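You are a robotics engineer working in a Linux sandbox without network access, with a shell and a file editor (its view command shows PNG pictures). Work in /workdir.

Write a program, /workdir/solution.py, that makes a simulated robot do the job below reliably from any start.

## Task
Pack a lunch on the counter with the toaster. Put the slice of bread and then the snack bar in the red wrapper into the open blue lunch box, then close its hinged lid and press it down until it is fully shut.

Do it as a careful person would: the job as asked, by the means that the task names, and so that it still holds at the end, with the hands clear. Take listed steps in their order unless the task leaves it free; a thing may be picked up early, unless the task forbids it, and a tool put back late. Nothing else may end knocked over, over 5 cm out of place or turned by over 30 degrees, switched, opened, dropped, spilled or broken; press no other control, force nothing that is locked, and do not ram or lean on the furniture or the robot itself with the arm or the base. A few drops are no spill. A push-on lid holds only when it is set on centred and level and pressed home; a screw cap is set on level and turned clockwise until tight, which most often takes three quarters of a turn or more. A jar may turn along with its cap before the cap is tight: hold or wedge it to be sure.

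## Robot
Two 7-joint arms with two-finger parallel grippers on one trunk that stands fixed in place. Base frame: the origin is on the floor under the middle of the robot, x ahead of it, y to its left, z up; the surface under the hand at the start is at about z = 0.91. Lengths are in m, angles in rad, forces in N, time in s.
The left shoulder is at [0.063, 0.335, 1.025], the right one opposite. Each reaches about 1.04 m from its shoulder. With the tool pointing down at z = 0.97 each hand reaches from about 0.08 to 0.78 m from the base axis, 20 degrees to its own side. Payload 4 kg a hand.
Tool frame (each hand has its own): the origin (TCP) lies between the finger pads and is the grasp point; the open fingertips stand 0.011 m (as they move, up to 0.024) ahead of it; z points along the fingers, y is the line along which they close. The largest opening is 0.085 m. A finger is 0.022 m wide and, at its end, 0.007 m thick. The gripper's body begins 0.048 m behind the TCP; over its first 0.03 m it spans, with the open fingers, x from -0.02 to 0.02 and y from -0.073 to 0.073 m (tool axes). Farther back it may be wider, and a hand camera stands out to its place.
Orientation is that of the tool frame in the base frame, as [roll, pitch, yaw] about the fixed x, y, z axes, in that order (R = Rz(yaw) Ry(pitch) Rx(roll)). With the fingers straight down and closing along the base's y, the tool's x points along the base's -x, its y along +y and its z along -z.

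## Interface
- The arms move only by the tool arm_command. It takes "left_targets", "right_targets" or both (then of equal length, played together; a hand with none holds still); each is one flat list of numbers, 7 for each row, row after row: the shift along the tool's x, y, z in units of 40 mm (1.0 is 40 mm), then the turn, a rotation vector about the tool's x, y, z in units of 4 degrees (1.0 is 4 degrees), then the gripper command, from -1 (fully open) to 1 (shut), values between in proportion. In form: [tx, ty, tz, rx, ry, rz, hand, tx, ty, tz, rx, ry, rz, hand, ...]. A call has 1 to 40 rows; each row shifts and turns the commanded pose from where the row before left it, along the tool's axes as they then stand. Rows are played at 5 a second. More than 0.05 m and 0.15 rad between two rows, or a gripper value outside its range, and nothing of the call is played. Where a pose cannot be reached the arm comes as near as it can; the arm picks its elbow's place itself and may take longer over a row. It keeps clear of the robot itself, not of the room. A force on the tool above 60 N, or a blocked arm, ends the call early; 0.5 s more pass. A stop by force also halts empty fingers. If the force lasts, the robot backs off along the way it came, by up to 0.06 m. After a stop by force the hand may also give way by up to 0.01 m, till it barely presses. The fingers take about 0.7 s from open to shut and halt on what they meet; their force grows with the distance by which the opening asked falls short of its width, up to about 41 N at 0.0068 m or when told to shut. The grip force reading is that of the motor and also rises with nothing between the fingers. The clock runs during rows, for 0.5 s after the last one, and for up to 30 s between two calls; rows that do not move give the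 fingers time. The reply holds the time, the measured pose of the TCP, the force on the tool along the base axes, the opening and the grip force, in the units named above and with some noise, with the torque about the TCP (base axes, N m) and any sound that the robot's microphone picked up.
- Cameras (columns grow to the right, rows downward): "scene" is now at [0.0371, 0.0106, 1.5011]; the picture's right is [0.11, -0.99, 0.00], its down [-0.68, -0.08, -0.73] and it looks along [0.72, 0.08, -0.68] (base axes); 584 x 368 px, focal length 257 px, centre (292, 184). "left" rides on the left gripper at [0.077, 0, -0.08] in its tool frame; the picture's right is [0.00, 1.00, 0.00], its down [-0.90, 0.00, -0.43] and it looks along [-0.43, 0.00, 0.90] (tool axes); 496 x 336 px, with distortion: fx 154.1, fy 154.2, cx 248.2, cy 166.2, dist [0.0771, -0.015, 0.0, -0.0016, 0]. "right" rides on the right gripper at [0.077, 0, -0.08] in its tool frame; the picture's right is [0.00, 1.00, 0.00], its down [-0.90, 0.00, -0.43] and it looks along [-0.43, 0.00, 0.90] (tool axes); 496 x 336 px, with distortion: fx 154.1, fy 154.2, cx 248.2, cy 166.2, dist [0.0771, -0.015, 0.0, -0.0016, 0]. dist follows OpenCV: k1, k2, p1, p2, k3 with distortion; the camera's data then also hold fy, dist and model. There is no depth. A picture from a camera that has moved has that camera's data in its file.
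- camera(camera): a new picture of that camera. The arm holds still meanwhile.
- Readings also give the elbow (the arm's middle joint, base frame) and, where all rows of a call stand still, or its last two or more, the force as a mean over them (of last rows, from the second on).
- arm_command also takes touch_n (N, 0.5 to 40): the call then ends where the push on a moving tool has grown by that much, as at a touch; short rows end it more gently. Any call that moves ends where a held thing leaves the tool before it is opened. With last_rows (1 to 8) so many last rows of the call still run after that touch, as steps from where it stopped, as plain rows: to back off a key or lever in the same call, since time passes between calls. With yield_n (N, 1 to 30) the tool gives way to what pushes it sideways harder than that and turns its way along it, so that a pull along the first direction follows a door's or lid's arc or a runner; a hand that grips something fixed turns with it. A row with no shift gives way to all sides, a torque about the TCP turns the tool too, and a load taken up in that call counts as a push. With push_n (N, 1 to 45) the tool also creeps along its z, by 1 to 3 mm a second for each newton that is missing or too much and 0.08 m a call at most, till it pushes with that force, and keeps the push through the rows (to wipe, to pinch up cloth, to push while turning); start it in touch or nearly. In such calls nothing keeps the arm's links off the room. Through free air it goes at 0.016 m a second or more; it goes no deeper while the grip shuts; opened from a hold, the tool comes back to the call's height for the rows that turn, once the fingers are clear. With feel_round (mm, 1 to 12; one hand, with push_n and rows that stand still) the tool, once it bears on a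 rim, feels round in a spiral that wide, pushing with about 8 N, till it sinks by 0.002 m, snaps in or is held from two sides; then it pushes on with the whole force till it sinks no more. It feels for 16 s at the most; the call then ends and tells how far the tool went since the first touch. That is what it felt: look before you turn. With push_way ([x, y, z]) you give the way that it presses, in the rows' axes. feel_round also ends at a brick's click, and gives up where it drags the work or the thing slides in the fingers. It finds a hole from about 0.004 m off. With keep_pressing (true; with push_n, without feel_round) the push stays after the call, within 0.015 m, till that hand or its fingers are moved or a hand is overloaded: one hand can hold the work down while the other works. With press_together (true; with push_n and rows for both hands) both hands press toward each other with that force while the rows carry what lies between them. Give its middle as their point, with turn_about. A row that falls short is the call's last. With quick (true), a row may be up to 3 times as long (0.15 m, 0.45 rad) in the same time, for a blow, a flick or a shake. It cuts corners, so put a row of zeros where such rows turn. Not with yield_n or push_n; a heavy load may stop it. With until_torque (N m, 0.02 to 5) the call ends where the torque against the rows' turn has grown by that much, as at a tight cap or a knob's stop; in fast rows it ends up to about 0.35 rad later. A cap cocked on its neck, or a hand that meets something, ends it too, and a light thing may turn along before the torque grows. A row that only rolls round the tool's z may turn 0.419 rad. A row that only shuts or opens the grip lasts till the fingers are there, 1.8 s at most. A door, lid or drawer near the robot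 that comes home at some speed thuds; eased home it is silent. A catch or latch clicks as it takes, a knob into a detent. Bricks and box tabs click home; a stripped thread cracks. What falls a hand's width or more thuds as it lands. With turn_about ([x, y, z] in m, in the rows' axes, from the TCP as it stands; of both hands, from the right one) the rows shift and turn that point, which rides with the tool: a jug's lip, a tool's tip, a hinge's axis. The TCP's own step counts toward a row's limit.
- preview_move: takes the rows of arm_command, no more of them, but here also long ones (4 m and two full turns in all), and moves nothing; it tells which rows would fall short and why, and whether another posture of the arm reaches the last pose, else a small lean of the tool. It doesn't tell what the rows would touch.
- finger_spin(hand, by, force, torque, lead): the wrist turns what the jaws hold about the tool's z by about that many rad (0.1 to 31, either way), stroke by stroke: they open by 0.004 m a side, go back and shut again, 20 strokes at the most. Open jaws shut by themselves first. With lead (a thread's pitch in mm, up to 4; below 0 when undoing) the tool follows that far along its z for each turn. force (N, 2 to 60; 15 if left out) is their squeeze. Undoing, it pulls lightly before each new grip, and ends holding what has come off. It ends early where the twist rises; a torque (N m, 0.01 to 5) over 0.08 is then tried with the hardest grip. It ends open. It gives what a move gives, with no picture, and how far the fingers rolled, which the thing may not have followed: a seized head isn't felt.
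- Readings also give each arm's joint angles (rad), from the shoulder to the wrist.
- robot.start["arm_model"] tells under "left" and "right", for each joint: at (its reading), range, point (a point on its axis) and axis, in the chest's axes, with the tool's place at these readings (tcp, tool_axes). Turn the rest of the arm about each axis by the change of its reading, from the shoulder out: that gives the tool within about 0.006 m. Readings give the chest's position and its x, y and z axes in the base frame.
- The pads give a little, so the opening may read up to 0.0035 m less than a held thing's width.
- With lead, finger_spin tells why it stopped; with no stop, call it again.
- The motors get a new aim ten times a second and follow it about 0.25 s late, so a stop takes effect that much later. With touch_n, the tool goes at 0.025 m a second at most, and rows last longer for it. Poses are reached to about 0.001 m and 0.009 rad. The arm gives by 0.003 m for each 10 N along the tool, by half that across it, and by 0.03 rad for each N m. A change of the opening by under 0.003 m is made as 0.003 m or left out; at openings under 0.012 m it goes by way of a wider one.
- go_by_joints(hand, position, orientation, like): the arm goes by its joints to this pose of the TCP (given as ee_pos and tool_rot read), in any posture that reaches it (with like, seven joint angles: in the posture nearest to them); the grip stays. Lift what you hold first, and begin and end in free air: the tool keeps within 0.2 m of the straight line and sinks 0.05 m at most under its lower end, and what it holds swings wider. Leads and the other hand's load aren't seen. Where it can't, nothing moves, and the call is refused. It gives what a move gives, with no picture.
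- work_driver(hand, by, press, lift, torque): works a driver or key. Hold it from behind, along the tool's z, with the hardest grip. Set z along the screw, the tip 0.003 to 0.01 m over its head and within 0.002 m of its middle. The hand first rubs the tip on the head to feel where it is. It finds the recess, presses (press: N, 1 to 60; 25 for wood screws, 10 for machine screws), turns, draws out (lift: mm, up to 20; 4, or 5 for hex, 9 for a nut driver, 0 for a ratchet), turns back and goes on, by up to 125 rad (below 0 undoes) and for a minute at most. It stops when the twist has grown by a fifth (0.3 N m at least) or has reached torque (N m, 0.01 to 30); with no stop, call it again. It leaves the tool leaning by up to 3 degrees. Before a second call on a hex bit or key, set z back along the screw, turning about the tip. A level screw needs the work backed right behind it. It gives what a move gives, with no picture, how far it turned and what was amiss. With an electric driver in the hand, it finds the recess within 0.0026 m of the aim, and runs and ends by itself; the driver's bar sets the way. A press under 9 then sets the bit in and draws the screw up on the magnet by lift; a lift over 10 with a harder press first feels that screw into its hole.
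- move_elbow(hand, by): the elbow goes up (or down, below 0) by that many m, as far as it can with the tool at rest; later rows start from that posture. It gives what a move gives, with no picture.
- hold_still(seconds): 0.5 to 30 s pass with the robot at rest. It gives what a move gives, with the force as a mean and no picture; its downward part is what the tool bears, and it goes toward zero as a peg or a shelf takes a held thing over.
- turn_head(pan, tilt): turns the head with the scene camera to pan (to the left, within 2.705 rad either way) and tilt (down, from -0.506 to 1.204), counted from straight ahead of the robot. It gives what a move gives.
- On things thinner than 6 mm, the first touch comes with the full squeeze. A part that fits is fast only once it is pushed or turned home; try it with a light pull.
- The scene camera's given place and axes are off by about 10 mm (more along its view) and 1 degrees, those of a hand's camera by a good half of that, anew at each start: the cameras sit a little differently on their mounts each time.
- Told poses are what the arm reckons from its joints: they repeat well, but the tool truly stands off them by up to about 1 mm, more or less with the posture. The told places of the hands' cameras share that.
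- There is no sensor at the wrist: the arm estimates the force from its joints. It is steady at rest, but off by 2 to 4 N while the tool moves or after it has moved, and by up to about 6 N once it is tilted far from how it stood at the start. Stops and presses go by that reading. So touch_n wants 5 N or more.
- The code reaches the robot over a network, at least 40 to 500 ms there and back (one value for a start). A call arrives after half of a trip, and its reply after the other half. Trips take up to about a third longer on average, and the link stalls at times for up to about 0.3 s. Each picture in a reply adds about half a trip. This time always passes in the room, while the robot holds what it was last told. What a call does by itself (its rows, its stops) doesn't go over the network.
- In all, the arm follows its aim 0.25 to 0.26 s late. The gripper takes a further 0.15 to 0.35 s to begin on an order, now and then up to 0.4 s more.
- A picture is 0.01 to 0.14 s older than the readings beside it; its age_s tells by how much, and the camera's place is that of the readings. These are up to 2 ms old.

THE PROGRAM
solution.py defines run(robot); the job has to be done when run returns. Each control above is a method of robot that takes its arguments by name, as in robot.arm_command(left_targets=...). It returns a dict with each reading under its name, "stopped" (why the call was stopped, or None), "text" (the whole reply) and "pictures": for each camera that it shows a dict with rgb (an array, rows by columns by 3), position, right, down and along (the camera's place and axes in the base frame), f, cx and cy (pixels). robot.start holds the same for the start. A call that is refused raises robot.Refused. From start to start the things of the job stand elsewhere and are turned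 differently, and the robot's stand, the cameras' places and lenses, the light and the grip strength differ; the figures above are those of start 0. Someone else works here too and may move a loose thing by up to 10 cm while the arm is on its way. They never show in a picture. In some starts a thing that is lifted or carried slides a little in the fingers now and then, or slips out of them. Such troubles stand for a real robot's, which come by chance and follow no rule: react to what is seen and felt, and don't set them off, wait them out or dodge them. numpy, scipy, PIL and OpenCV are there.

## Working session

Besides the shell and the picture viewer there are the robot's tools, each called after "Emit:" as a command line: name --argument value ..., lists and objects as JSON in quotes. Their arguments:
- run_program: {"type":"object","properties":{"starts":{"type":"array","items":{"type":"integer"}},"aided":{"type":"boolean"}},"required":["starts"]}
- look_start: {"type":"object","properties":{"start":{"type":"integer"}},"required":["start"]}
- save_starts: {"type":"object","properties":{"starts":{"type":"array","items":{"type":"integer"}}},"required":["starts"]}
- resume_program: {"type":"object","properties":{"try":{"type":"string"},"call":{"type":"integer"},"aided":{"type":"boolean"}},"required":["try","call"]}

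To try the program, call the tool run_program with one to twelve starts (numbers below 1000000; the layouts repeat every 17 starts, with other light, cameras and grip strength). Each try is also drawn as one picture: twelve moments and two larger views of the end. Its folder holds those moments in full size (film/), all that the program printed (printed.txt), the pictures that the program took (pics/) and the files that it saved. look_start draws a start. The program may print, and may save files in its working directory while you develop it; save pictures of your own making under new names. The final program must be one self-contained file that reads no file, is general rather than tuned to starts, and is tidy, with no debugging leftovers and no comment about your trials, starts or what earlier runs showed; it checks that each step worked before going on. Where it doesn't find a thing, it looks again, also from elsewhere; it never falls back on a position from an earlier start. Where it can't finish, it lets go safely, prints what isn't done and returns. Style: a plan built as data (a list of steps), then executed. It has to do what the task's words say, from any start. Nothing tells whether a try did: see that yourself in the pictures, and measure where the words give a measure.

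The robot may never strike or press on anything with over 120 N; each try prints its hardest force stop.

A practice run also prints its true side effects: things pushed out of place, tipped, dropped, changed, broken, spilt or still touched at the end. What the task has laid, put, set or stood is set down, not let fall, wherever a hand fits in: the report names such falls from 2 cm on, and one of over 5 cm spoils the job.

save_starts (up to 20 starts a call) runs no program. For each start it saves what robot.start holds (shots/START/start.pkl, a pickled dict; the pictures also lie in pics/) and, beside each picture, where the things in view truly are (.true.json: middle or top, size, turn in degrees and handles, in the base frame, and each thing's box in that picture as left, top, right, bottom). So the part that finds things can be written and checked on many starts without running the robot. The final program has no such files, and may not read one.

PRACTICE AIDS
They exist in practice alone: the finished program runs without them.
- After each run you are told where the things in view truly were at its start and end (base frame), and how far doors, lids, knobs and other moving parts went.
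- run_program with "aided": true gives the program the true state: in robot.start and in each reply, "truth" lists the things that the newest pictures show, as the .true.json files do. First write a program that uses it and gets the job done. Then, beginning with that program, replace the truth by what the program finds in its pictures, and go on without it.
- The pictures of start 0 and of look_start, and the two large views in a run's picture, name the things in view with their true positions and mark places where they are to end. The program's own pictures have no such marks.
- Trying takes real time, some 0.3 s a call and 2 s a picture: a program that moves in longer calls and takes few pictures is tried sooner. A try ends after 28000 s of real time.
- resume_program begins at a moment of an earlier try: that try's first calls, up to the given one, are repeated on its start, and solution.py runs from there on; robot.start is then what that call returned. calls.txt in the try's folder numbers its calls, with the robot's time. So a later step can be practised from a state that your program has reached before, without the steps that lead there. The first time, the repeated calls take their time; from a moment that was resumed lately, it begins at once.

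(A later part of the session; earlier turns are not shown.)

Emit:
run_program --starts '[245,246,247,248,249,250,251,252,253,254,255,256]' --aided false

```text
start 245: the program ran to its end; ended at 325 s after 143 calls; force stops 0; side effects: none; picture: runs/043_start245/film.png
truly, at the start (base frame, m): slice of bread middle [0.447, 0.075, 0.917]; lunch box middle [0.674, 0.104, 0.931], turned -166.0 degrees; snack bar middle [0.431, -0.113, 0.921], turned 114.0 degrees; lunch box lid middle [0.702, -0.004, 1.02], turned to 105.0 degrees (shut 0.0, open 105.0); lime middle [0.467, -0.22, 0.933], turned -90.0 degrees; range oven dial middle [0.382, 0.3, 0.857], turned to 0.0 degrees (shut 0.0, open 260.0); toaster browning dial middle [0.622, -0.23, 0.948], turned to 100.0 degrees (shut 0.0, open 250.0); toaster lever middle [0.731, -0.2, 1.036], slid to -0.0 (shut 0.0, open 0.076); range front right knob middle [0.382, 0.404, 0.857], turned to 180.0 degrees (shut 180.0, open 0.0)
truly, at the end (base frame, m): slice of bread middle [0.691, 0.118, 0.921]; lunch box middle [0.665, 0.109, 0.931], turned -165.0 degrees; snack bar middle [0.68, 0.121, 0.937], turned -164.0 degrees; lunch box lid middle [0.664, 0.112, 0.977], turned to -0.0 degrees (shut 0.0, open 105.0); range front left knob middle [0.382, 0.715, 0.857], turned to 180.0 degrees (shut 180.0, open 0.0); range back left knob middle [0.382, 0.611, 0.857], turned to 180.0 degrees (shut 180.0, open 0.0); saucepan lid middle [0.55, 0.721, 1.035], turned -90.0 degrees; saucepan middle [0.55, 0.638, 0.969], turned -90.0 degrees; range back right knob middle [0.382, 0.508, 0.857], turned to 180.0 degrees (shut 180.0, open 0.0)
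truly, parts that move: lunch box lid turns from 0 (shut) to 105 (open) degrees: 105 at the start, -0 to 105 on the way, -0 at the end; range oven dial turns from 0 (shut) to 260 (open) degrees: 0 at the start, 0 to 0 on the way, 0 at the end; toaster browning dial turns from 0 (shut) to 250 (open) degrees: 100 at the start, 100 to 100 on the way, 100 at the end; toaster lever slides from 0 (shut) to 76 (open) mm: -0 at the start, -0 to -0 on the way, -0 at the end; range front right knob turns from 180 (shut) to 0 (open) degrees: 180 at the start, 180 to 180 on the way, 180 at the end; range back right knob turns from 180 (shut) to 0 (open) degrees: 180 at the start, 180 to 180 on the way, 180 at the end; range back left knob turns from 180 (shut) to 0 (open) degrees: 180 at the start, 180 to 180 on the way, 180 at the end; range front left knob turns from 180 (shut) to 0 (open) degrees: 180 at the start, 180 to 180 on the way, 180 at the end
Done: the bread and the snack bar are in the lunch box, and its lid is shut.

start 246: the program ran to its end; ended at 337 s after 163 calls; force stops 0; side effects: none; picture: runs/043_start246/film.png
truly, at the start (base frame, m): slice of bread middle [0.35, 0.164, 0.917]; lunch box middle [0.631, 0.107, 0.931], turned 44.0 degrees; snack bar middle [0.391, -0.266, 0.921], turned -174.0 degrees; lunch box lid middle [0.554, 0.188, 1.02], turned to 105.0 degrees (shut 0.0, open 105.0); lime middle [0.4, -0.167, 0.933], turned -90.0 degrees; toaster cancel button middle [0.525, -0.17, 0.948], slid to -0.0 (shut 0.0, open 0.002); toaster lever middle [0.631, -0.2, 1.036], slid to -0.0 (shut 0.0, open 0.076); toaster browning dial middle [0.522, -0.23, 0.948], turned to 100.0 degrees (shut 0.0, open 250.0); range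 oven dial middle [0.282, 0.3, 0.857], turned to 0.0 degrees (shut 0.0, open 260.0); toaster middle [0.662, -0.2, 1.005], turned -90.0 degrees; range front right knob middle [0.282, 0.404, 0.857], turned to 180.0 degrees (shut 180.0, open 0.0)
truly, at the end (base frame, m): lunch box middle [0.631, 0.107, 0.931], turned 43.0 degrees; lunch box lid middle [0.632, 0.105, 0.977], turned to -0.0 degrees (shut 0.0, open 105.0); saucepan lid middle [0.45, 0.721, 1.035], turned -90.0 degrees; range front left knob middle [0.282, 0.715, 0.857], turned to 180.0 degrees (shut 180.0, open 0.0); saucepan middle [0.45, 0.638, 0.969], turned -90.0 degrees; range back left knob middle [0.282, 0.611, 0.857], turned to 180.0 degrees (shut 180.0, open 0.0); range back right knob middle [0.282, 0.508, 0.857], turned to 180.0 degrees (shut 180.0, open 0.0)
truly, parts that move: lunch box lid turns from 0 (shut) to 105 (open) degrees: 105 at the start, -0 to 105 on the way, -0 at the end; toaster cancel button slides from 0 (shut) to 2 (open) mm: -0 at the start, -0 to -0 on the way, -0 at the end; toaster lever slides from 0 (shut) to 76 (open) mm: -0 at the start, -0 to -0 on the way, -0 at the end; toaster browning dial turns from 0 (shut) to 250 (open) degrees: 100 at the start, 100 to 100 on the way, 100 at the end; range oven dial turns from 0 (shut) to 260 (open) degrees: 0 at the start, 0 to 0 on the way, 0 at the end; range front right knob turns from 180 (shut) to 0 (open) degrees: 180 at the start, 180 to 180 on the way, 180 at the end; range back right knob turns from 180 (shut) to 0 (open) degrees: 180 at the start, 180 to 180 on the way, 180 at the end; range back left knob turns from 180 (shut) to 0 (open) degrees: 180 at the start, 180 to 180 on the way, 180 at the end
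Done: the bread and the snack bar are in the lunch box, and its lid is shut.

start 247: the program ran to its end; ended at 279 s after 146 calls; force stops 0; side effects: none; picture: runs/043_start247/film.png
truly, at the start (base frame, m): slice of bread middle [0.433, 0.098, 0.917]; lunch box middle [0.651, 0.167, 0.931], turned -156.0 degrees; snack bar middle [0.504, -0.049, 0.921], turned 34.0 degrees; lunch box lid middle [0.697, 0.065, 1.02], turned to 105.0 degrees (shut 0.0, open 105.0); lime middle [0.561, -0.17, 0.933], turned -90.0 degrees; toaster browning dial middle [0.621, -0.18, 0.948], turned to 100.0 degrees (shut 0.0, open 250.0); toaster lever middle [0.731, -0.15, 1.036], slid to -0.0 (shut 0.0, open 0.076); range oven dial middle [0.382, 0.35, 0.857], turned to 0.0 degrees (shut 0.0, open 260.0)
truly, at the end (base frame, m): slice of bread middle [0.675, 0.175, 0.921]; lunch box middle [0.647, 0.162, 0.931], turned -155.0 degrees; snack bar middle [0.663, 0.176, 0.937], turned 25.0 degrees; lunch box lid middle [0.646, 0.164, 0.977], turned to -0.0 degrees (shut 0.0, open 105.0); range front left knob middle [0.382, 0.765, 0.857], turned to 180.0 degrees (shut 180.0, open 0.0); range back left knob middle [0.382, 0.661, 0.857], turned to 180.0 degrees (shut 180.0, open 0.0); saucepan lid middle [0.55, 0.771, 1.035], turned -90.0 degrees; range back right knob middle [0.382, 0.557, 0.857], turned to 180.0 degrees (shut 180.0, open 0.0); sponge middle [0.46, 0.93, 0.926]; saucepan middle [0.55, 0.687, 0.969], turned -90.0 degrees; range front right knob middle [0.382, 0.454, 0.857], turned to 180.0 degrees (shut 180.0, open 0.0)
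truly, parts that move: lunch box lid turns from 0 (shut) to 105 (open) degrees: 105 at the start, -0 to 105 on the way, -0 at the end; toaster browning dial turns from 0 (shut) to 250 (open) degrees: 100 at the start, 100 to 100 on the way, 100 at the end; toaster lever slides from 0 (shut) to 76 (open) mm: -0 at the start, -0 to -0 on the way, -0 at the end; range oven dial turns from 0 (shut) to 260 (open) degrees: 0 at the start, 0 to 0 on the way, 0 at the end; range back right knob turns from 180 (shut) to 0 (open) degrees: 180 at the start, 180 to 180 on the way, 180 at the end; range back left knob turns from 180 (shut) to 0 (open) degrees: 180 at the start, 180 to 180 on the way, 180 at the end; range front right knob turns from 180 (shut) to 0 (open) degrees: 180 at the start, 180 to 180 on the way, 180 at the end; range front left knob turns from 180 (shut) to 0 (open) degrees: 180 at the start, 180 to 180 on the way, 180 at the end
Done: the bread and the snack bar are in the lunch box, and its lid is shut.

start 248: the program ran to its end; ended at 370 s after 165 calls; force stops 0; side effects: none; picture: runs/043_start248/film.png
truly, at the start (base frame, m): slice of bread middle [0.457, 0.063, 0.917]; lunch box middle [0.637, 0.087, 0.931], turned 112.0 degrees; snack bar middle [0.34, -0.083, 0.921], turned -156.0 degrees; lunch box lid middle [0.533, 0.045, 1.02], turned to 105.0 degrees (shut 0.0, open 105.0); toaster cancel button middle [0.525, -0.17, 0.948], slid to -0.0 (shut 0.0, open 0.002); lime middle [0.455, -0.22, 0.933], turned -90.0 degrees; toaster lever middle [0.631, -0.2, 1.036], slid to -0.0 (shut 0.0, open 0.076); toaster browning dial middle [0.521, -0.23, 0.948], turned to 100.0 degrees (shut 0.0, open 250.0);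 range oven dial middle [0.282, 0.3, 0.857], turned to 0.0 degrees (shut 0.0, open 260.0); toaster middle [0.662, -0.2, 1.005], turned -90.0 degrees; range front right knob middle [0.282, 0.404, 0.857], turned to 180.0 degrees (shut 180.0, open 0.0)
truly, at the end (base frame, m): lunch box middle [0.637, 0.087, 0.931], turned 112.0 degrees; lunch box lid middle [0.639, 0.088, 0.977], turned to -0.0 degrees (shut 0.0, open 105.0); saucepan lid middle [0.45, 0.721, 1.035], turned -90.0 degrees; range front left knob middle [0.282, 0.715, 0.857], turned to 180.0 degrees (shut 180.0, open 0.0); sponge middle [0.36, 0.88, 0.926]; saucepan middle [0.45, 0.637, 0.969], turned -90.0 degrees; range back left knob middle [0.282, 0.611, 0.857], turned to 180.0 degrees (shut 180.0, open 0.0); range back right knob middle [0.282, 0.507, 0.857], turned to 180.0 degrees (shut 180.0, open 0.0)
truly, parts that move: lunch box lid turns from 0 (shut) to 105 (open) degrees: 105 at the start, -0 to 105 on the way, -0 at the end; toaster cancel button slides from 0 (shut) to 2 (open) mm: -0 at the start, -0 to -0 on the way, -0 at the end; toaster lever slides from 0 (shut) to 76 (open) mm: -0 at the start, -0 to -0 on the way, -0 at the end; toaster browning dial turns from 0 (shut) to 250 (open) degrees: 100 at the start, 100 to 100 on the way, 100 at the end; range oven dial turns from 0 (shut) to 260 (open) degrees: 0 at the start, 0 to 0 on the way, 0 at the end; range front right knob turns from 180 (shut) to 0 (open) degrees: 180 at the start, 180 to 180 on the way, 180 at the end; range back right knob turns from 180 (shut) to 0 (open) degrees: 180 at the start, 180 to 180 on the way, 180 at the end; range back left knob turns from 180 (shut) to 0 (open) degrees: 180 at the start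, 180 to 180 on the way, 180 at the end
Done: the bread and the snack bar are in the lunch box, and its lid is shut.

start 249: the program ran to its end; ended at 286 s after 149 calls; force stops 0; side effects: none; picture: runs/043_start249/film.png
truly, at the start (base frame, m): slice of bread middle [0.481, 0.15, 0.917]; lunch box middle [0.687, 0.073, 0.931], turned -177.0 degrees; snack bar middle [0.441, -0.313, 0.921], turned 165.0 degrees; lunch box lid middle [0.693, -0.039, 1.02], turned to 105.0 degrees (shut 0.0, open 105.0); lime middle [0.448, -0.22, 0.933], turned -90.0 degrees; range oven dial middle [0.382, 0.3, 0.857], turned to 0.0 degrees (shut 0.0, open 260.0); toaster browning dial middle [0.621, -0.23, 0.948], turned to 100.0 degrees (shut 0.0, open 250.0); toaster lever middle [0.731, -0.2, 1.036], slid to -0.0 (shut 0.0, open 0.076); range front right knob middle [0.382, 0.404, 0.857], turned to 180.0 degrees (shut 180.0, open 0.0)
truly, at the end (base frame, m): slice of bread middle [0.716, 0.074, 0.921]; lunch box middle [0.688, 0.071, 0.931], turned -177.0 degrees; lunch box lid middle [0.688, 0.074, 0.977], turned to -0.0 degrees (shut 0.0, open 105.0); range front left knob middle [0.382, 0.715, 0.857], turned to 180.0 degrees (shut 180.0, open 0.0); range back left knob middle [0.382, 0.611, 0.857], turned to 180.0 degrees (shut 180.0, open 0.0); saucepan lid middle [0.55, 0.721, 1.035], turned -90.0 degrees; saucepan middle [0.55, 0.637, 0.969], turned -90.0 degrees; range back right knob middle [0.382, 0.507, 0.857], turned to 180.0 degrees (shut 180.0, open 0.0)
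truly, parts that move: lunch box lid turns from 0 (shut) to 105 (open) degrees: 105 at the start, -0 to 105 on the way, -0 at the end; range oven dial turns from 0 (shut) to 260 (open) degrees: 0 at the start, 0 to 0 on the way, 0 at the end; toaster browning dial turns from 0 (shut) to 250 (open) degrees: 100 at the start, 100 to 100 on the way, 100 at the end; toaster lever slides from 0 (shut) to 76 (open) mm: -0 at the start, -0 to -0 on the way, -0 at the end; range front right knob turns from 180 (shut) to 0 (open) degrees: 180 at the start, 180 to 180 on the way, 180 at the end; range back right knob turns from 180 (shut) to 0 (open) degrees: 180 at the start, 180 to 180 on the way, 180 at the end; range back left knob turns from 180 (shut) to 0 (open) degrees: 180 at the start, 180 to 180 on the way, 180 at the end; range front left knob turns from 180 (shut) to 0 (open) degrees: 180 at the start, 180 to 180 on the way, 180 at the end
Setback at 'take the snack bar': the bar is no longer seen where it was
Done: the bread and the snack bar are in the lunch box, and its lid is shut.

start 250: the program ran to its end; ended at 400 s after 181 calls; force stops 0; side effects: none; picture: runs/043_start250/film.png
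truly, at the start (base frame, m): slice of bread middle [0.421, 0.123, 0.917]; lunch box middle [0.651, 0.058, 0.931], turned 169.0 degrees; snack bar middle [0.426, -0.067, 0.921], turned 170.0 degrees; lunch box lid middle [0.63, -0.052, 1.02], turned to 105.0 degrees (shut 0.0, open 105.0); lime middle [0.45, -0.256, 0.933], turned -90.0 degrees; toaster cancel button middle [0.575, -0.17, 0.948], slid to -0.0 (shut 0.0, open 0.002); toaster browning dial middle [0.571, -0.23, 0.948], turned to 100.0 degrees (shut 0.0, open 250.0); range oven dial middle [0.332, 0.3, 0.857], turned to 0.0 degrees (shut 0.0, open 260.0); toaster lever middle [0.681, -0.2, 1.036], slid to -0.0 (shut 0.0, open 0.076); range front right knob middle [0.332, 0.404, 0.857], turned to 180.0 degrees (shut 180.0, open 0.0); toaster middle [0.712, -0.2, 1.005], turned -90.0 degrees
truly, at the end (base frame, m): slice of bread middle [0.682, 0.049, 0.921]; lunch box middle [0.651, 0.058, 0.931], turned 169.0 degrees; snack bar middle [0.674, 0.062, 0.937], turned 169.0 degrees; lunch box lid middle [0.652, 0.06, 0.977], turned to -0.0 degrees (shut 0.0, open 105.0); range front left knob middle [0.332, 0.715, 0.857], turned to 180.0 degrees (shut 180.0, open 0.0); saucepan lid middle [0.5, 0.721, 1.035], turned -90.0 degrees; range back left knob middle [0.332, 0.611, 0.857], turned to 180.0 degrees (shut 180.0, open 0.0); sponge middle [0.41, 0.88, 0.926]; saucepan middle [0.5, 0.637, 0.969], turned -90.0 degrees; range back right knob middle [0.332, 0.507, 0.857], turned to 180.0 degrees (shut 180.0, open 0.0)
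truly, parts that move: lunch box lid turns from 0 (shut) to 105 (open) degrees: 105 at the start, -0 to 105 on the way, -0 at the end; toaster cancel button slides from 0 (shut) to 2 (open) mm: -0 at the start, -0 to -0 on the way, -0 at the end; toaster browning dial turns from 0 (shut) to 250 (open) degrees: 100 at the start, 100 to 100 on the way, 100 at the end; range oven dial turns from 0 (shut) to 260 (open) degrees: 0 at the start, 0 to 0 on the way, 0 at the end; toaster lever slides from 0 (shut) to 76 (open) mm: -0 at the start, -0 to -0 on the way, -0 at the end; range front right knob turns from 180 (shut) to 0 (open) degrees: 180 at the start, 180 to 180 on the way, 180 at the end; range back right knob turns from 180 (shut) to 0 (open) degrees: 180 at the start, 180 to 180 on the way, 180 at the end; range back left knob turns from 180 (shut) to 0 (open) degrees: 180 at the start, 180 to 180 on the way, 180 at the end
Setback at 'take the snack bar': the bar slipped out of the fingers
Done: the bread and the snack bar are in the lunch box, and its lid is shut.

start 251: the program ran to its end; ended at 348 s after 154 calls; force stops 0; side effects: none; picture: runs/043_start251/film.png
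truly, at the start (base frame, m): slice of bread middle [0.4, 0.082, 0.917]; lunch box middle [0.63, -0.019, 0.931], turned 130.0 degrees; snack bar middle [0.382, -0.079, 0.921], turned 120.0 degrees; lunch box lid middle [0.545, -0.092, 1.02], turned to 105.0 degrees (shut 0.0, open 105.0); lime middle [0.45, -0.239, 0.933], turned -90.0 degrees; range oven dial middle [0.332, 0.25, 0.857], turned to 0.0 degrees (shut 0.0, open 260.0); toaster browning dial middle [0.571, -0.28, 0.948], turned to 100.0 degrees (shut 0.0, open 250.0); toaster lever middle [0.681, -0.25, 1.036], slid to -0.0 (shut 0.0, open 0.076); range front right knob middle [0.332, 0.354, 0.857], turned to 180.0 degrees (shut 180.0, open 0.0); toaster middle [0.712, -0.25, 1.005], turned -90.0 degrees
truly, at the end (base frame, m): slice of bread middle [0.646, -0.041, 0.921]; lunch box middle [0.63, -0.02, 0.931], turned 130.0 degrees; snack bar middle [0.647, -0.029, 0.937], turned 132.0 degrees; lunch box lid middle [0.632, -0.018, 0.977], turned to -0.0 degrees (shut 0.0, open 105.0); range front left knob middle [0.332, 0.665, 0.857], turned to 180.0 degrees (shut 180.0, open 0.0); saucepan lid middle [0.5, 0.671, 1.035], turned -90.0 degrees; range back left knob middle [0.332, 0.561, 0.857], turned to 180.0 degrees (shut 180.0, open 0.0); saucepan middle [0.5, 0.587, 0.969], turned -90.0 degrees; range back right knob middle [0.332, 0.457, 0.857], turned to 180.0 degrees (shut 180.0, open 0.0)
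truly, parts that move: lunch box lid turns from 0 (shut) to 105 (open) degrees: 105 at the start, -0 to 105 on the way, -0 at the end; range oven dial turns from 0 (shut) to 260 (open) degrees: 0 at the start, 0 to 0 on the way, 0 at the end; toaster browning dial turns from 0 (shut) to 250 (open) degrees: 100 at the start, 100 to 100 on the way, 100 at the end; toaster lever slides from 0 (shut) to 76 (open) mm: -0 at the start, -0 to -0 on the way, -0 at the end; range front right knob turns from 180 (shut) to 0 (open) degrees: 180 at the start, 180 to 180 on the way, 180 at the end; range back right knob turns from 180 (shut) to 0 (open) degrees: 180 at the start, 180 to 180 on the way, 180 at the end; range back left knob turns from 180 (shut) to 0 (open) degrees: 180 at the start, 180 to 180 on the way, 180 at the end; range front left knob turns from 180 (shut) to 0 (open) degrees: 180 at the start, 180 to 180 on the way, 180 at the end
Done: the bread and the snack bar are in the lunch box, and its lid is shut.

start 252: the program ran to its end; ended at 341 s after 148 calls; force stops 0; side effects: none; picture: runs/043_start252/film.png
truly, at the start (base frame, m): slice of bread middle [0.504, 0.151, 0.917]; lunch box middle [0.736, 0.11, 0.931], turned -165.0 degrees; snack bar middle [0.392, 0.042, 0.921], turned 86.0 degrees; lunch box lid middle [0.765, 0.002, 1.02], turned to 105.0 degrees (shut 0.0, open 105.0); lime middle [0.531, -0.22, 0.933], turned -90.0 degrees; range oven dial middle [0.382, 0.3, 0.857], turned to 0.0 degrees (shut 0.0, open 260.0); toaster cancel button middle [0.625, -0.17, 0.948], slid to -0.0 (shut 0.0, open 0.002); toaster browning dial middle [0.621, -0.23, 0.948], turned to 100.0 degrees (shut 0.0, open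 250.0); range front right knob middle [0.382, 0.404, 0.857], turned to 180.0 degrees (shut 180.0, open 0.0); toaster lever middle [0.731, -0.2, 1.036], slid to -0.0 (shut 0.0, open 0.076)
truly, at the end (base frame, m): lunch box middle [0.736, 0.11, 0.931], turned -165.0 degrees; lunch box lid middle [0.735, 0.112, 0.977], turned to -0.0 degrees (shut 0.0, open 105.0); range front left knob middle [0.382, 0.715, 0.857], turned to 180.0 degrees (shut 180.0, open 0.0); range back left knob middle [0.382, 0.611, 0.857], turned to 180.0 degrees (shut 180.0, open 0.0); saucepan lid middle [0.55, 0.721, 1.035], turned -90.0 degrees; sponge middle [0.46, 0.88, 0.926]; saucepan middle [0.55, 0.637, 0.969], turned -90.0 degrees; range back right knob middle [0.382, 0.507, 0.857], turned to 180.0 degrees (shut 180.0, open 0.0)
truly, parts that move: lunch box lid turns from 0 (shut) to 105 (open) degrees: 105 at the start, -0 to 105 on the way, -0 at the end; range oven dial turns from 0 (shut) to 260 (open) degrees: 0 at the start, 0 to 0 on the way, 0 at the end; toaster cancel button slides from 0 (shut) to 2 (open) mm: -0 at the start, -0 to -0 on the way, -0 at the end; toaster browning dial turns from 0 (shut) to 250 (open) degrees: 100 at the start, 100 to 100 on the way, 100 at the end; range front right knob turns from 180 (shut) to 0 (open) degrees: 180 at the start, 180 to 180 on the way, 180 at the end; toaster lever slides from 0 (shut) to 76 (open) mm: -0 at the start, -0 to -0 on the way, -0 at the end; range back right knob turns from 180 (shut) to 0 (open) degrees: 180 at the start, 180 to 180 on the way, 180 at the end; range back left knob turns from 180 (shut) to 0 (open) degrees: 180 at the start, 180 to 180 on the way, 180 at the end
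Done: the bread and the snack bar are in the lunch box, and its lid is shut.

start 253: the program ran to its end; ended at 337 s after 171 calls; force stops 0; side effects: none; picture: runs/043_start253/film.png
truly, at the start (base frame, m): slice of bread middle [0.366, 0.084, 0.917]; lunch box middle [0.598, 0.065, 0.931], turned -23.0 degrees; snack bar middle [0.333, -0.136, 0.921], turned -79.0 degrees; lunch box lid middle [0.641, 0.168, 1.02], turned to 105.0 degrees (shut 0.0, open 105.0); toaster cancel button middle [0.525, -0.17, 0.948], slid to -0.0 (shut 0.0, open 0.002); lime middle [0.4, -0.275, 0.933], turned -90.0 degrees; toaster browning dial middle [0.522, -0.23, 0.948], turned to 100.0 degrees (shut 0.0, open 250.0); toaster lever middle [0.631, -0.2, 1.036], slid to -0.0 (shut 0.0, open 0.076); range oven dial middle [0.282, 0.3, 0.857], turned to 0.0 degrees (shut 0.0, open 260.0); toaster middle [0.662, -0.2, 1.005], turned -90.0 degrees; range front right knob middle [0.282, 0.404, 0.857], turned to 180.0 degrees (shut 180.0, open 0.0)
truly, at the end (base frame, m): lunch box middle [0.597, 0.065, 0.931], turned -23.0 degrees; lunch box lid middle [0.596, 0.063, 0.977], turned to -0.0 degrees (shut 0.0, open 105.0); saucepan lid middle [0.45, 0.721, 1.035], turned -90.0 degrees; range front left knob middle [0.282, 0.715, 0.857], turned to 180.0 degrees (shut 180.0, open 0.0); sponge middle [0.36, 0.88, 0.926]; saucepan middle [0.45, 0.638, 0.969], turned -90.0 degrees; range back left knob middle [0.282, 0.611, 0.857], turned to 180.0 degrees (shut 180.0, open 0.0); range back right knob middle [0.282, 0.508, 0.857], turned to 180.0 degrees (shut 180.0, open 0.0)
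truly, parts that move: lunch box lid turns from 0 (shut) to 105 (open) degrees: 105 at the start, -0 to 105 on the way, -0 at the end; toaster cancel button slides from 0 (shut) to 2 (open) mm: -0 at the start, -0 to -0 on the way, -0 at the end; toaster browning dial turns from 0 (shut) to 250 (open) degrees: 100 at the start, 100 to 100 on the way, 100 at the end; toaster lever slides from 0 (shut) to 76 (open) mm: -0 at the start, -0 to -0 on the way, -0 at the end; range oven dial turns from 0 (shut) to 260 (open) degrees: 0 at the start, 0 to 0 on the way, 0 at the end; range front right knob turns from 180 (shut) to 0 (open) degrees: 180 at the start, 180 to 180 on the way, 180 at the end; range back right knob turns from 180 (shut) to 0 (open) degrees: 180 at the start, 180 to 180 on the way, 180 at the end; range back left knob turns from 180 (shut) to 0 (open) degrees: 180 at the start, 180 to 180 on the way, 180 at the end
Setback at 'take the snack bar': the bar is no longer seen where it was
Done: the bread and the snack bar are in the lunch box, and its lid is shut.

start 254: the program ran to its end; ended at 277 s after 134 calls; force stops 0; side effects: none; picture: runs/043_start254/film.png
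truly, at the start (base frame, m): slice of bread middle [0.443, 0.023, 0.917]; lunch box middle [0.726, 0.088, 0.931], turned 17.0 degrees; snack bar middle [0.43, -0.138, 0.921], turned -29.0 degrees; lunch box lid middle [0.693, 0.195, 1.02], turned to 105.0 degrees (shut 0.0, open 105.0); lime middle [0.5, -0.314, 0.933], turned -90.0 degrees; range oven dial middle [0.382, 0.25, 0.857], turned to 0.0 degrees (shut 0.0, open 260.0); toaster cancel button middle [0.625, -0.22, 0.948], slid to -0.0 (shut 0.0, open 0.002); toaster browning dial middle [0.621, -0.28, 0.948], turned to 100.0 degrees (shut 0.0, open 250.0); range front right knob middle [0.382, 0.354, 0.857], turned to 180.0 degrees (shut 180.0, open 0.0); toaster lever middle [0.731, -0.25, 1.036], slid to -0.0 (shut 0.0, open 0.076)
truly, at the end (base frame, m): lunch box middle [0.724, 0.092, 0.931], turned 17.0 degrees; lunch box lid middle [0.725, 0.09, 0.977], turned to -0.0 degrees (shut 0.0, open 105.0); range front left knob middle [0.382, 0.665, 0.857], turned to 180.0 degrees (shut 180.0, open 0.0); sponge middle [0.46, 0.83, 0.926]; saucepan lid middle [0.55, 0.671, 1.035], turned -90.0 degrees; range back left knob middle [0.382, 0.561, 0.857], turned to 180.0 degrees (shut 180.0, open 0.0); saucepan middle [0.55, 0.587, 0.969], turned -90.0 degrees; range back right knob middle [0.382, 0.457, 0.857], turned to 180.0 degrees (shut 180.0, open 0.0)
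truly, parts that move: lunch box lid turns from 0 (shut) to 105 (open) degrees: 105 at the start, -0 to 105 on the way, -0 at the end; range oven dial turns from 0 (shut) to 260 (open) degrees: 0 at the start, 0 to 0 on the way, 0 at the end; toaster cancel button slides from 0 (shut) to 2 (open) mm: -0 at the start, -0 to -0 on the way, -0 at the end; toaster browning dial turns from 0 (shut) to 250 (open) degrees: 100 at the start, 100 to 100 on the way, 100 at the end; range front right knob turns from 180 (shut) to 0 (open) degrees: 180 at the start, 180 to 180 on the way, 180 at the end; toaster lever slides from 0 (shut) to 76 (open) mm: -0 at the start, -0 to -0 on the way, -0 at the end; range back right knob turns from 180 (shut) to 0 (open) degrees: 180 at the start, 180 to 180 on the way, 180 at the end; range back left knob turns from 180 (shut) to 0 (open) degrees: 180 at the start, 180 to 180 on the way, 180 at the end
Done: the bread and the snack bar are in the lunch box, and its lid is shut.

start 255: the program ran to its end; ended at 334 s after 142 calls; force stops 0; side effects: none; picture: runs/043_start255/film.png
truly, at the start (base frame, m): slice of bread middle [0.422, 0.044, 0.917]; lunch box middle [0.712, 0.015, 0.931], turned 180.0 degrees; snack bar middle [0.352, -0.134, 0.921], turned 90.0 degrees; lunch box lid middle [0.711, -0.097, 1.02], turned to 105.0 degrees (shut 0.0, open 105.0); lime middle [0.45, -0.305, 0.933], turned -90.0 degrees; toaster cancel button middle [0.575, -0.22, 0.948], slid to -0.0 (shut 0.0, open 0.002); range oven dial middle [0.332, 0.25, 0.857], turned to 0.0 degrees (shut 0.0, open 260.0); toaster browning dial middle [0.571, -0.28, 0.948], turned to 100.0 degrees (shut 0.0, open 250.0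); toaster lever middle [0.681, -0.25, 1.036], slid to -0.0 (shut 0.0, open 0.076); range front right knob middle [0.332, 0.354, 0.857], turned to 180.0 degrees (shut 180.0, open 0.0); toaster middle [0.712, -0.25, 1.005], turned -90.0 degrees
truly, at the end (base frame, m): slice of bread middle [0.733, 0.01, 0.921]; lunch box middle [0.71, 0.014, 0.931], turned -180.0 degrees; snack bar middle [0.731, 0.02, 0.937], turned 180.0 degrees; lunch box lid middle [0.71, 0.017, 0.977], turned to -0.0 degrees (shut 0.0, open 105.0); range front left knob middle [0.332, 0.665, 0.857], turned to 180.0 degrees (shut 180.0, open 0.0); saucepan lid middle [0.5, 0.671, 1.035], turned -90.0 degrees; range back left knob middle [0.332, 0.561, 0.857], turned to 180.0 degrees (shut 180.0, open 0.0); saucepan middle [0.5, 0.587, 0.969], turned -90.0 degrees; range back right knob middle [0.332, 0.457, 0.857], turned to 180.0 degrees (shut 180.0, open 0.0)
truly, parts that move: lunch box lid turns from 0 (shut) to 105 (open) degrees: 105 at the start, -0 to 105 on the way, -0 at the end; toaster cancel button slides from 0 (shut) to 2 (open) mm: -0 at the start, -0 to -0 on the way, -0 at the end; range oven dial turns from 0 (shut) to 260 (open) degrees: 0 at the start, 0 to 0 on the way, 0 at the end; toaster browning dial turns from 0 (shut) to 250 (open) degrees: 100 at the start, 100 to 100 on the way, 100 at the end; toaster lever slides from 0 (shut) to 76 (open) mm: -0 at the start, -0 to -0 on the way, -0 at the end; range front right knob turns from 180 (shut) to 0 (open) degrees: 180 at the start, 180 to 180 on the way, 180 at the end; range back right knob turns from 180 (shut) to 0 (open) degrees: 180 at the start, 180 to 180 on the way, 180 at the end; range back left knob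 turns from 180 (shut) to 0 (open) degrees: 180 at the start, 180 to 180 on the way, 180 at the end
Done: the bread and the snack bar are in the lunch box, and its lid is shut.

start 256: the program ran to its end; ended at 332 s after 147 calls; force stops 0; side effects: none; picture: runs/043_start256/film.png
truly, at the start (base frame, m): slice of bread middle [0.401, 0.04, 0.917]; lunch box middle [0.668, -0.002, 0.931], turned 155.0 degrees; snack bar middle [0.431, -0.105, 0.921], turned -21.0 degrees; lunch box lid middle [0.62, -0.103, 1.02], turned to 105.0 degrees (shut 0.0, open 105.0); lime middle [0.478, -0.27, 0.933], turned -90.0 degrees; toaster browning dial middle [0.571, -0.28, 0.948], turned to 100.0 degrees (shut 0.0, open 250.0); range oven dial middle [0.332, 0.25, 0.857], turned to 0.0 degrees (shut 0.0, open 260.0); toaster lever middle [0.681, -0.25, 1.036], slid to -0.0 (shut 0.0, open 0.076); range front right knob middle [0.332, 0.354, 0.857], turned to 180.0 degrees (shut 180.0, open 0.0); toaster middle [0.712, -0.25, 1.005], turned -90.0 degrees
truly, at the end (base frame, m): slice of bread middle [0.694, -0.018, 0.92]; lunch box middle [0.669, -0.003, 0.931], turned 154.0 degrees; snack bar middle [0.691, -0.007, 0.937], turned -26.0 degrees; lunch box lid middle [0.67, -0.001, 0.977], turned to -0.0 degrees (shut 0.0, open 105.0); sponge middle [0.41, 0.83, 0.926]; range front left knob middle [0.332, 0.665, 0.857], turned to 180.0 degrees (shut 180.0, open 0.0); saucepan lid middle [0.5, 0.671, 1.035], turned -90.0 degrees; range back left knob middle [0.332, 0.561, 0.857], turned to 180.0 degrees (shut 180.0, open 0.0); saucepan middle [0.5, 0.587, 0.969], turned -90.0 degrees; range back right knob middle [0.332, 0.457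, 0.857], turned to 180.0 degrees (shut 180.0, open 0.0)
truly, parts that move: lunch box lid turns from 0 (shut) to 105 (open) degrees: 105 at the start, -0 to 105 on the way, -0 at the end; toaster browning dial turns from 0 (shut) to 250 (open) degrees: 100 at the start, 100 to 100 on the way, 100 at the end; range oven dial turns from 0 (shut) to 260 (open) degrees: 0 at the start, 0 to 0 on the way, 0 at the end; toaster lever slides from 0 (shut) to 76 (open) mm: -0 at the start, -0 to -0 on the way, -0 at the end; range front right knob turns from 180 (shut) to 0 (open) degrees: 180 at the start, 180 to 180 on the way, 180 at the end; range back right knob turns from 180 (shut) to 0 (open) degrees: 180 at the start, 180 to 180 on the way, 180 at the end; range back left knob turns from 180 (shut) to 0 (open) degrees: 180 at the start, 180 to 180 on the way, 180 at the end; range front left knob turns from 180 (shut) to 0 (open) degrees: 180 at the start, 180 to 180 on the way, 180 at the end
Done: the bread and the snack bar are in the lunch box, and its lid is shut.
```

```bash
cd /workdir; md5sum solution.py my/clean_v3.py; ls runs/043_start246 runs/043_start246/film; ls runs/043_start246/pics | grep png | tr '\n' ' '; echo; tail -45 runs/043_start246/calls.txt | cut -c1-150
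```

```text
3e407f31b8c1c918dfd4c6a8d6141e9f  solution.py
3e407f31b8c1c918dfd4c6a8d6141e9f  my/clean_v3.py
runs/043_start246:
calls.txt
film
film.png
pics
printed.txt
solution.py

runs/043_start246/film:
00_0s.png
01_23s.png
02_46s.png
03_86s.png
04_112s.png
05_130s.png
06_154s.png
07_178s.png
08_226s.png
09_256s.png
10_314s.png
11_337s.png
000_left.png 000_right.png 000_scene.png 009_right.png 015_right.png 024_scene.png 031_left.png 038_left.png 043_left.png 061_right.png 062_scene.png 064_right.png 068_right.png 069_scene.png 081_right.png 082_scene.png 096_right.png 097_scene.png 099_right.png 100_scene.png 102_right.png 103_scene.png 111_right.png 118_right.png 119_scene.png 121_right.png 134_right.png 135_scene.png 137_right.png 138_scene.png 140_right.png 141_scene.png 162_left.png 168_left.png 169_scene.png 178_left.png 179_scene.png 182_left.png 183_scene.png 191_scene.png 
119 246.0 s arm_command
120 255.7 s go_by_joints
121 257.7 s go_by_joints
122 260.1 s go_by_joints
123 262.3 s go_by_joints
124 264.4 s go_by_joints
125 266.4 s go_by_joints
126 268.7 s go_by_joints
127 270.9 s go_by_joints
128 273.1 s go_by_joints
129 275.3 s go_by_joints
130 277.4 s go_by_joints
131 280.1 s go_by_joints
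132 282.6 s go_by_joints
133 284.9 s go_by_joints
134 286.7 s arm_command
135 286.9 s camera
136 289.3 s go_by_joints
137 291.3 s go_by_joints
138 293.3 s go_by_joints
139 295.1 s go_by_joints
140 296.7 s arm_command
141 296.9 s camera
142 297.2 s camera
143 303.9 s arm_command
144 305.3 s arm_command
145 308.1 s go_by_joints
146 310.4 s go_by_joints
147 312.7 s go_by_joints
148 314.4 s go_by_joints
149 315.5 s arm_command
150 315.7 s camera
151 316.0 s camera
152 318.3 s go_by_joints
153 319.9 s arm_command
154 320.1 s camera
155 320.4 s camera
156 322.8 s arm_command
157 326.4 s arm_command
158 327.8 s arm_command
159 329.7 s arm_command
160 332.3 s go_by_joints
161 334.8 s go_by_joints
162 336.5 s go_by_joints
163 336.7 s camera
```

```bash
cd /workdir; python3 - <<'P'
import glob,cv2,numpy as np
tiles=[]
for d in sorted(glob.glob('runs/043_start*')):
    fs=sorted(glob.glob(d+'/pics/*.png')); nums={int(f.split('/')[-1][:3]):f for f in fs if 'scene' in f}
    best=None
    for f in fs:
        n=int(f.split('/')[-1][:3])
        if 'scene' in f or n+1 in nums: continue      # a lone hand picture: the last is the check of the bar in the box
        best=f
    im=cv2.imread(best); cv2.putText(im,d[-3:]+' '+best.split('/')[-1],(4,18),0,0.6,(255,0,255),2); tiles.append(im)
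cv2.imwrite('my/check_043.png',np.vstack([np.hstack(tiles[i:i+3]) for i in range(0,12,3)]))
P
```

```text
(no output)
```

View /workdir/my/check_043.png

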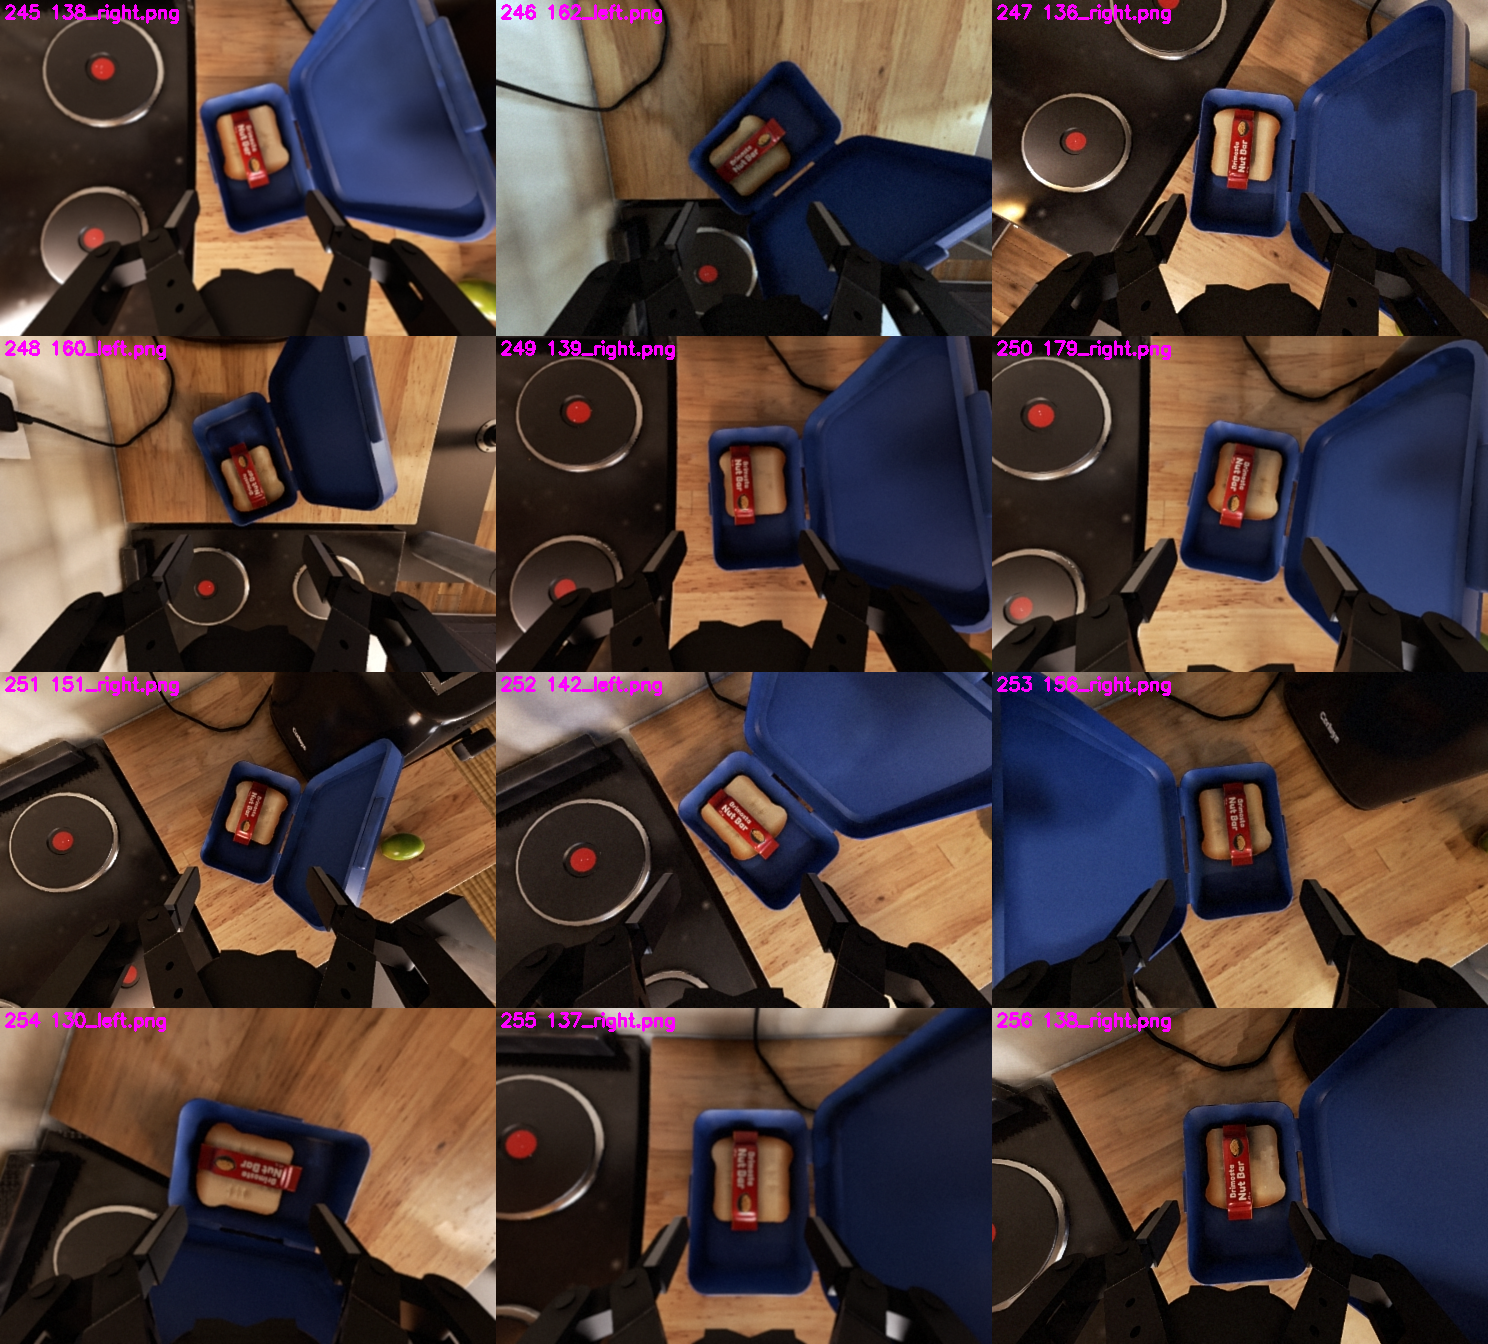

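```bash
cd /workdir; python3 - <<'P'
import glob,cv2,numpy as np
tiles=[]
for d in sorted(glob.glob('runs/043_start*')):
    f=sorted(glob.glob(d+'/film/*.png'))[-1]
    im=cv2.resize(cv2.imread(f),(496,336)); cv2.putText(im,d[-3:],(4,40),0,0.7,(255,0,255),2); tiles.append(im)
cv2.imwrite('my/end_043.png',np.vstack([np.hstack(tiles[i:i+3]) for i in range(0,12,3)]))
rows=[]
for s in (249,250,253):
    fs=[f for f in sorted(glob.glob(f'runs/043_start{s}/pics/*.png')) if 'scene' not in f]
    print(s,[f.split('/')[-1][:-4] for f in fs])
    t=[]
    for f in fs[-19:-7]:
        im=cv2.resize(cv2.imread(f),(298,202)); cv2.putText(im,f'{s} '+f.split('/')[-1][:-4],(4,16),0,0.5,(255,0,255),2); t.append(im)
    rows+=[np.hstack(t[:6]),np.hstack(t[6:])]
cv2.imwrite('my/setbacks_043.png',np.vstack(rows))
P
```

```text
249 ['000_left', '000_right', '008_right', '013_right', '030_left', '036_left', '042_left', '046_left', '049_left', '054_left', '069_right', '084_right', '087_right', '090_right', '098_right', '105_right', '108_right', '112_right', '115_right', '128_right', '131_right', '134_right', '139_right', '145_right', '148_right', '156_right', '160_right']
250 ['000_left', '000_right', '009_right', '015_right', '033_left', '040_left', '045_left', '052_left', '055_left', '060_left', '075_right', '090_right', '093_right', '096_right', '105_right', '111_right', '114_right', '138_right', '143_right', '146_right', '159_right', '162_right', '165_right', '168_right', '179_right', '185_right', '192_right', '196_right']
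253 ['000_left', '000_right', '008_right', '013_right', '032_left', '038_left', '044_left', '051_left', '054_left', '059_left', '079_right', '094_right', '097_right', '100_right', '109_right', '116_right', '119_right', '122_right', '125_right', '138_right', '141_right', '144_right', '156_right', '172_left', '183_left', '187_left']
```

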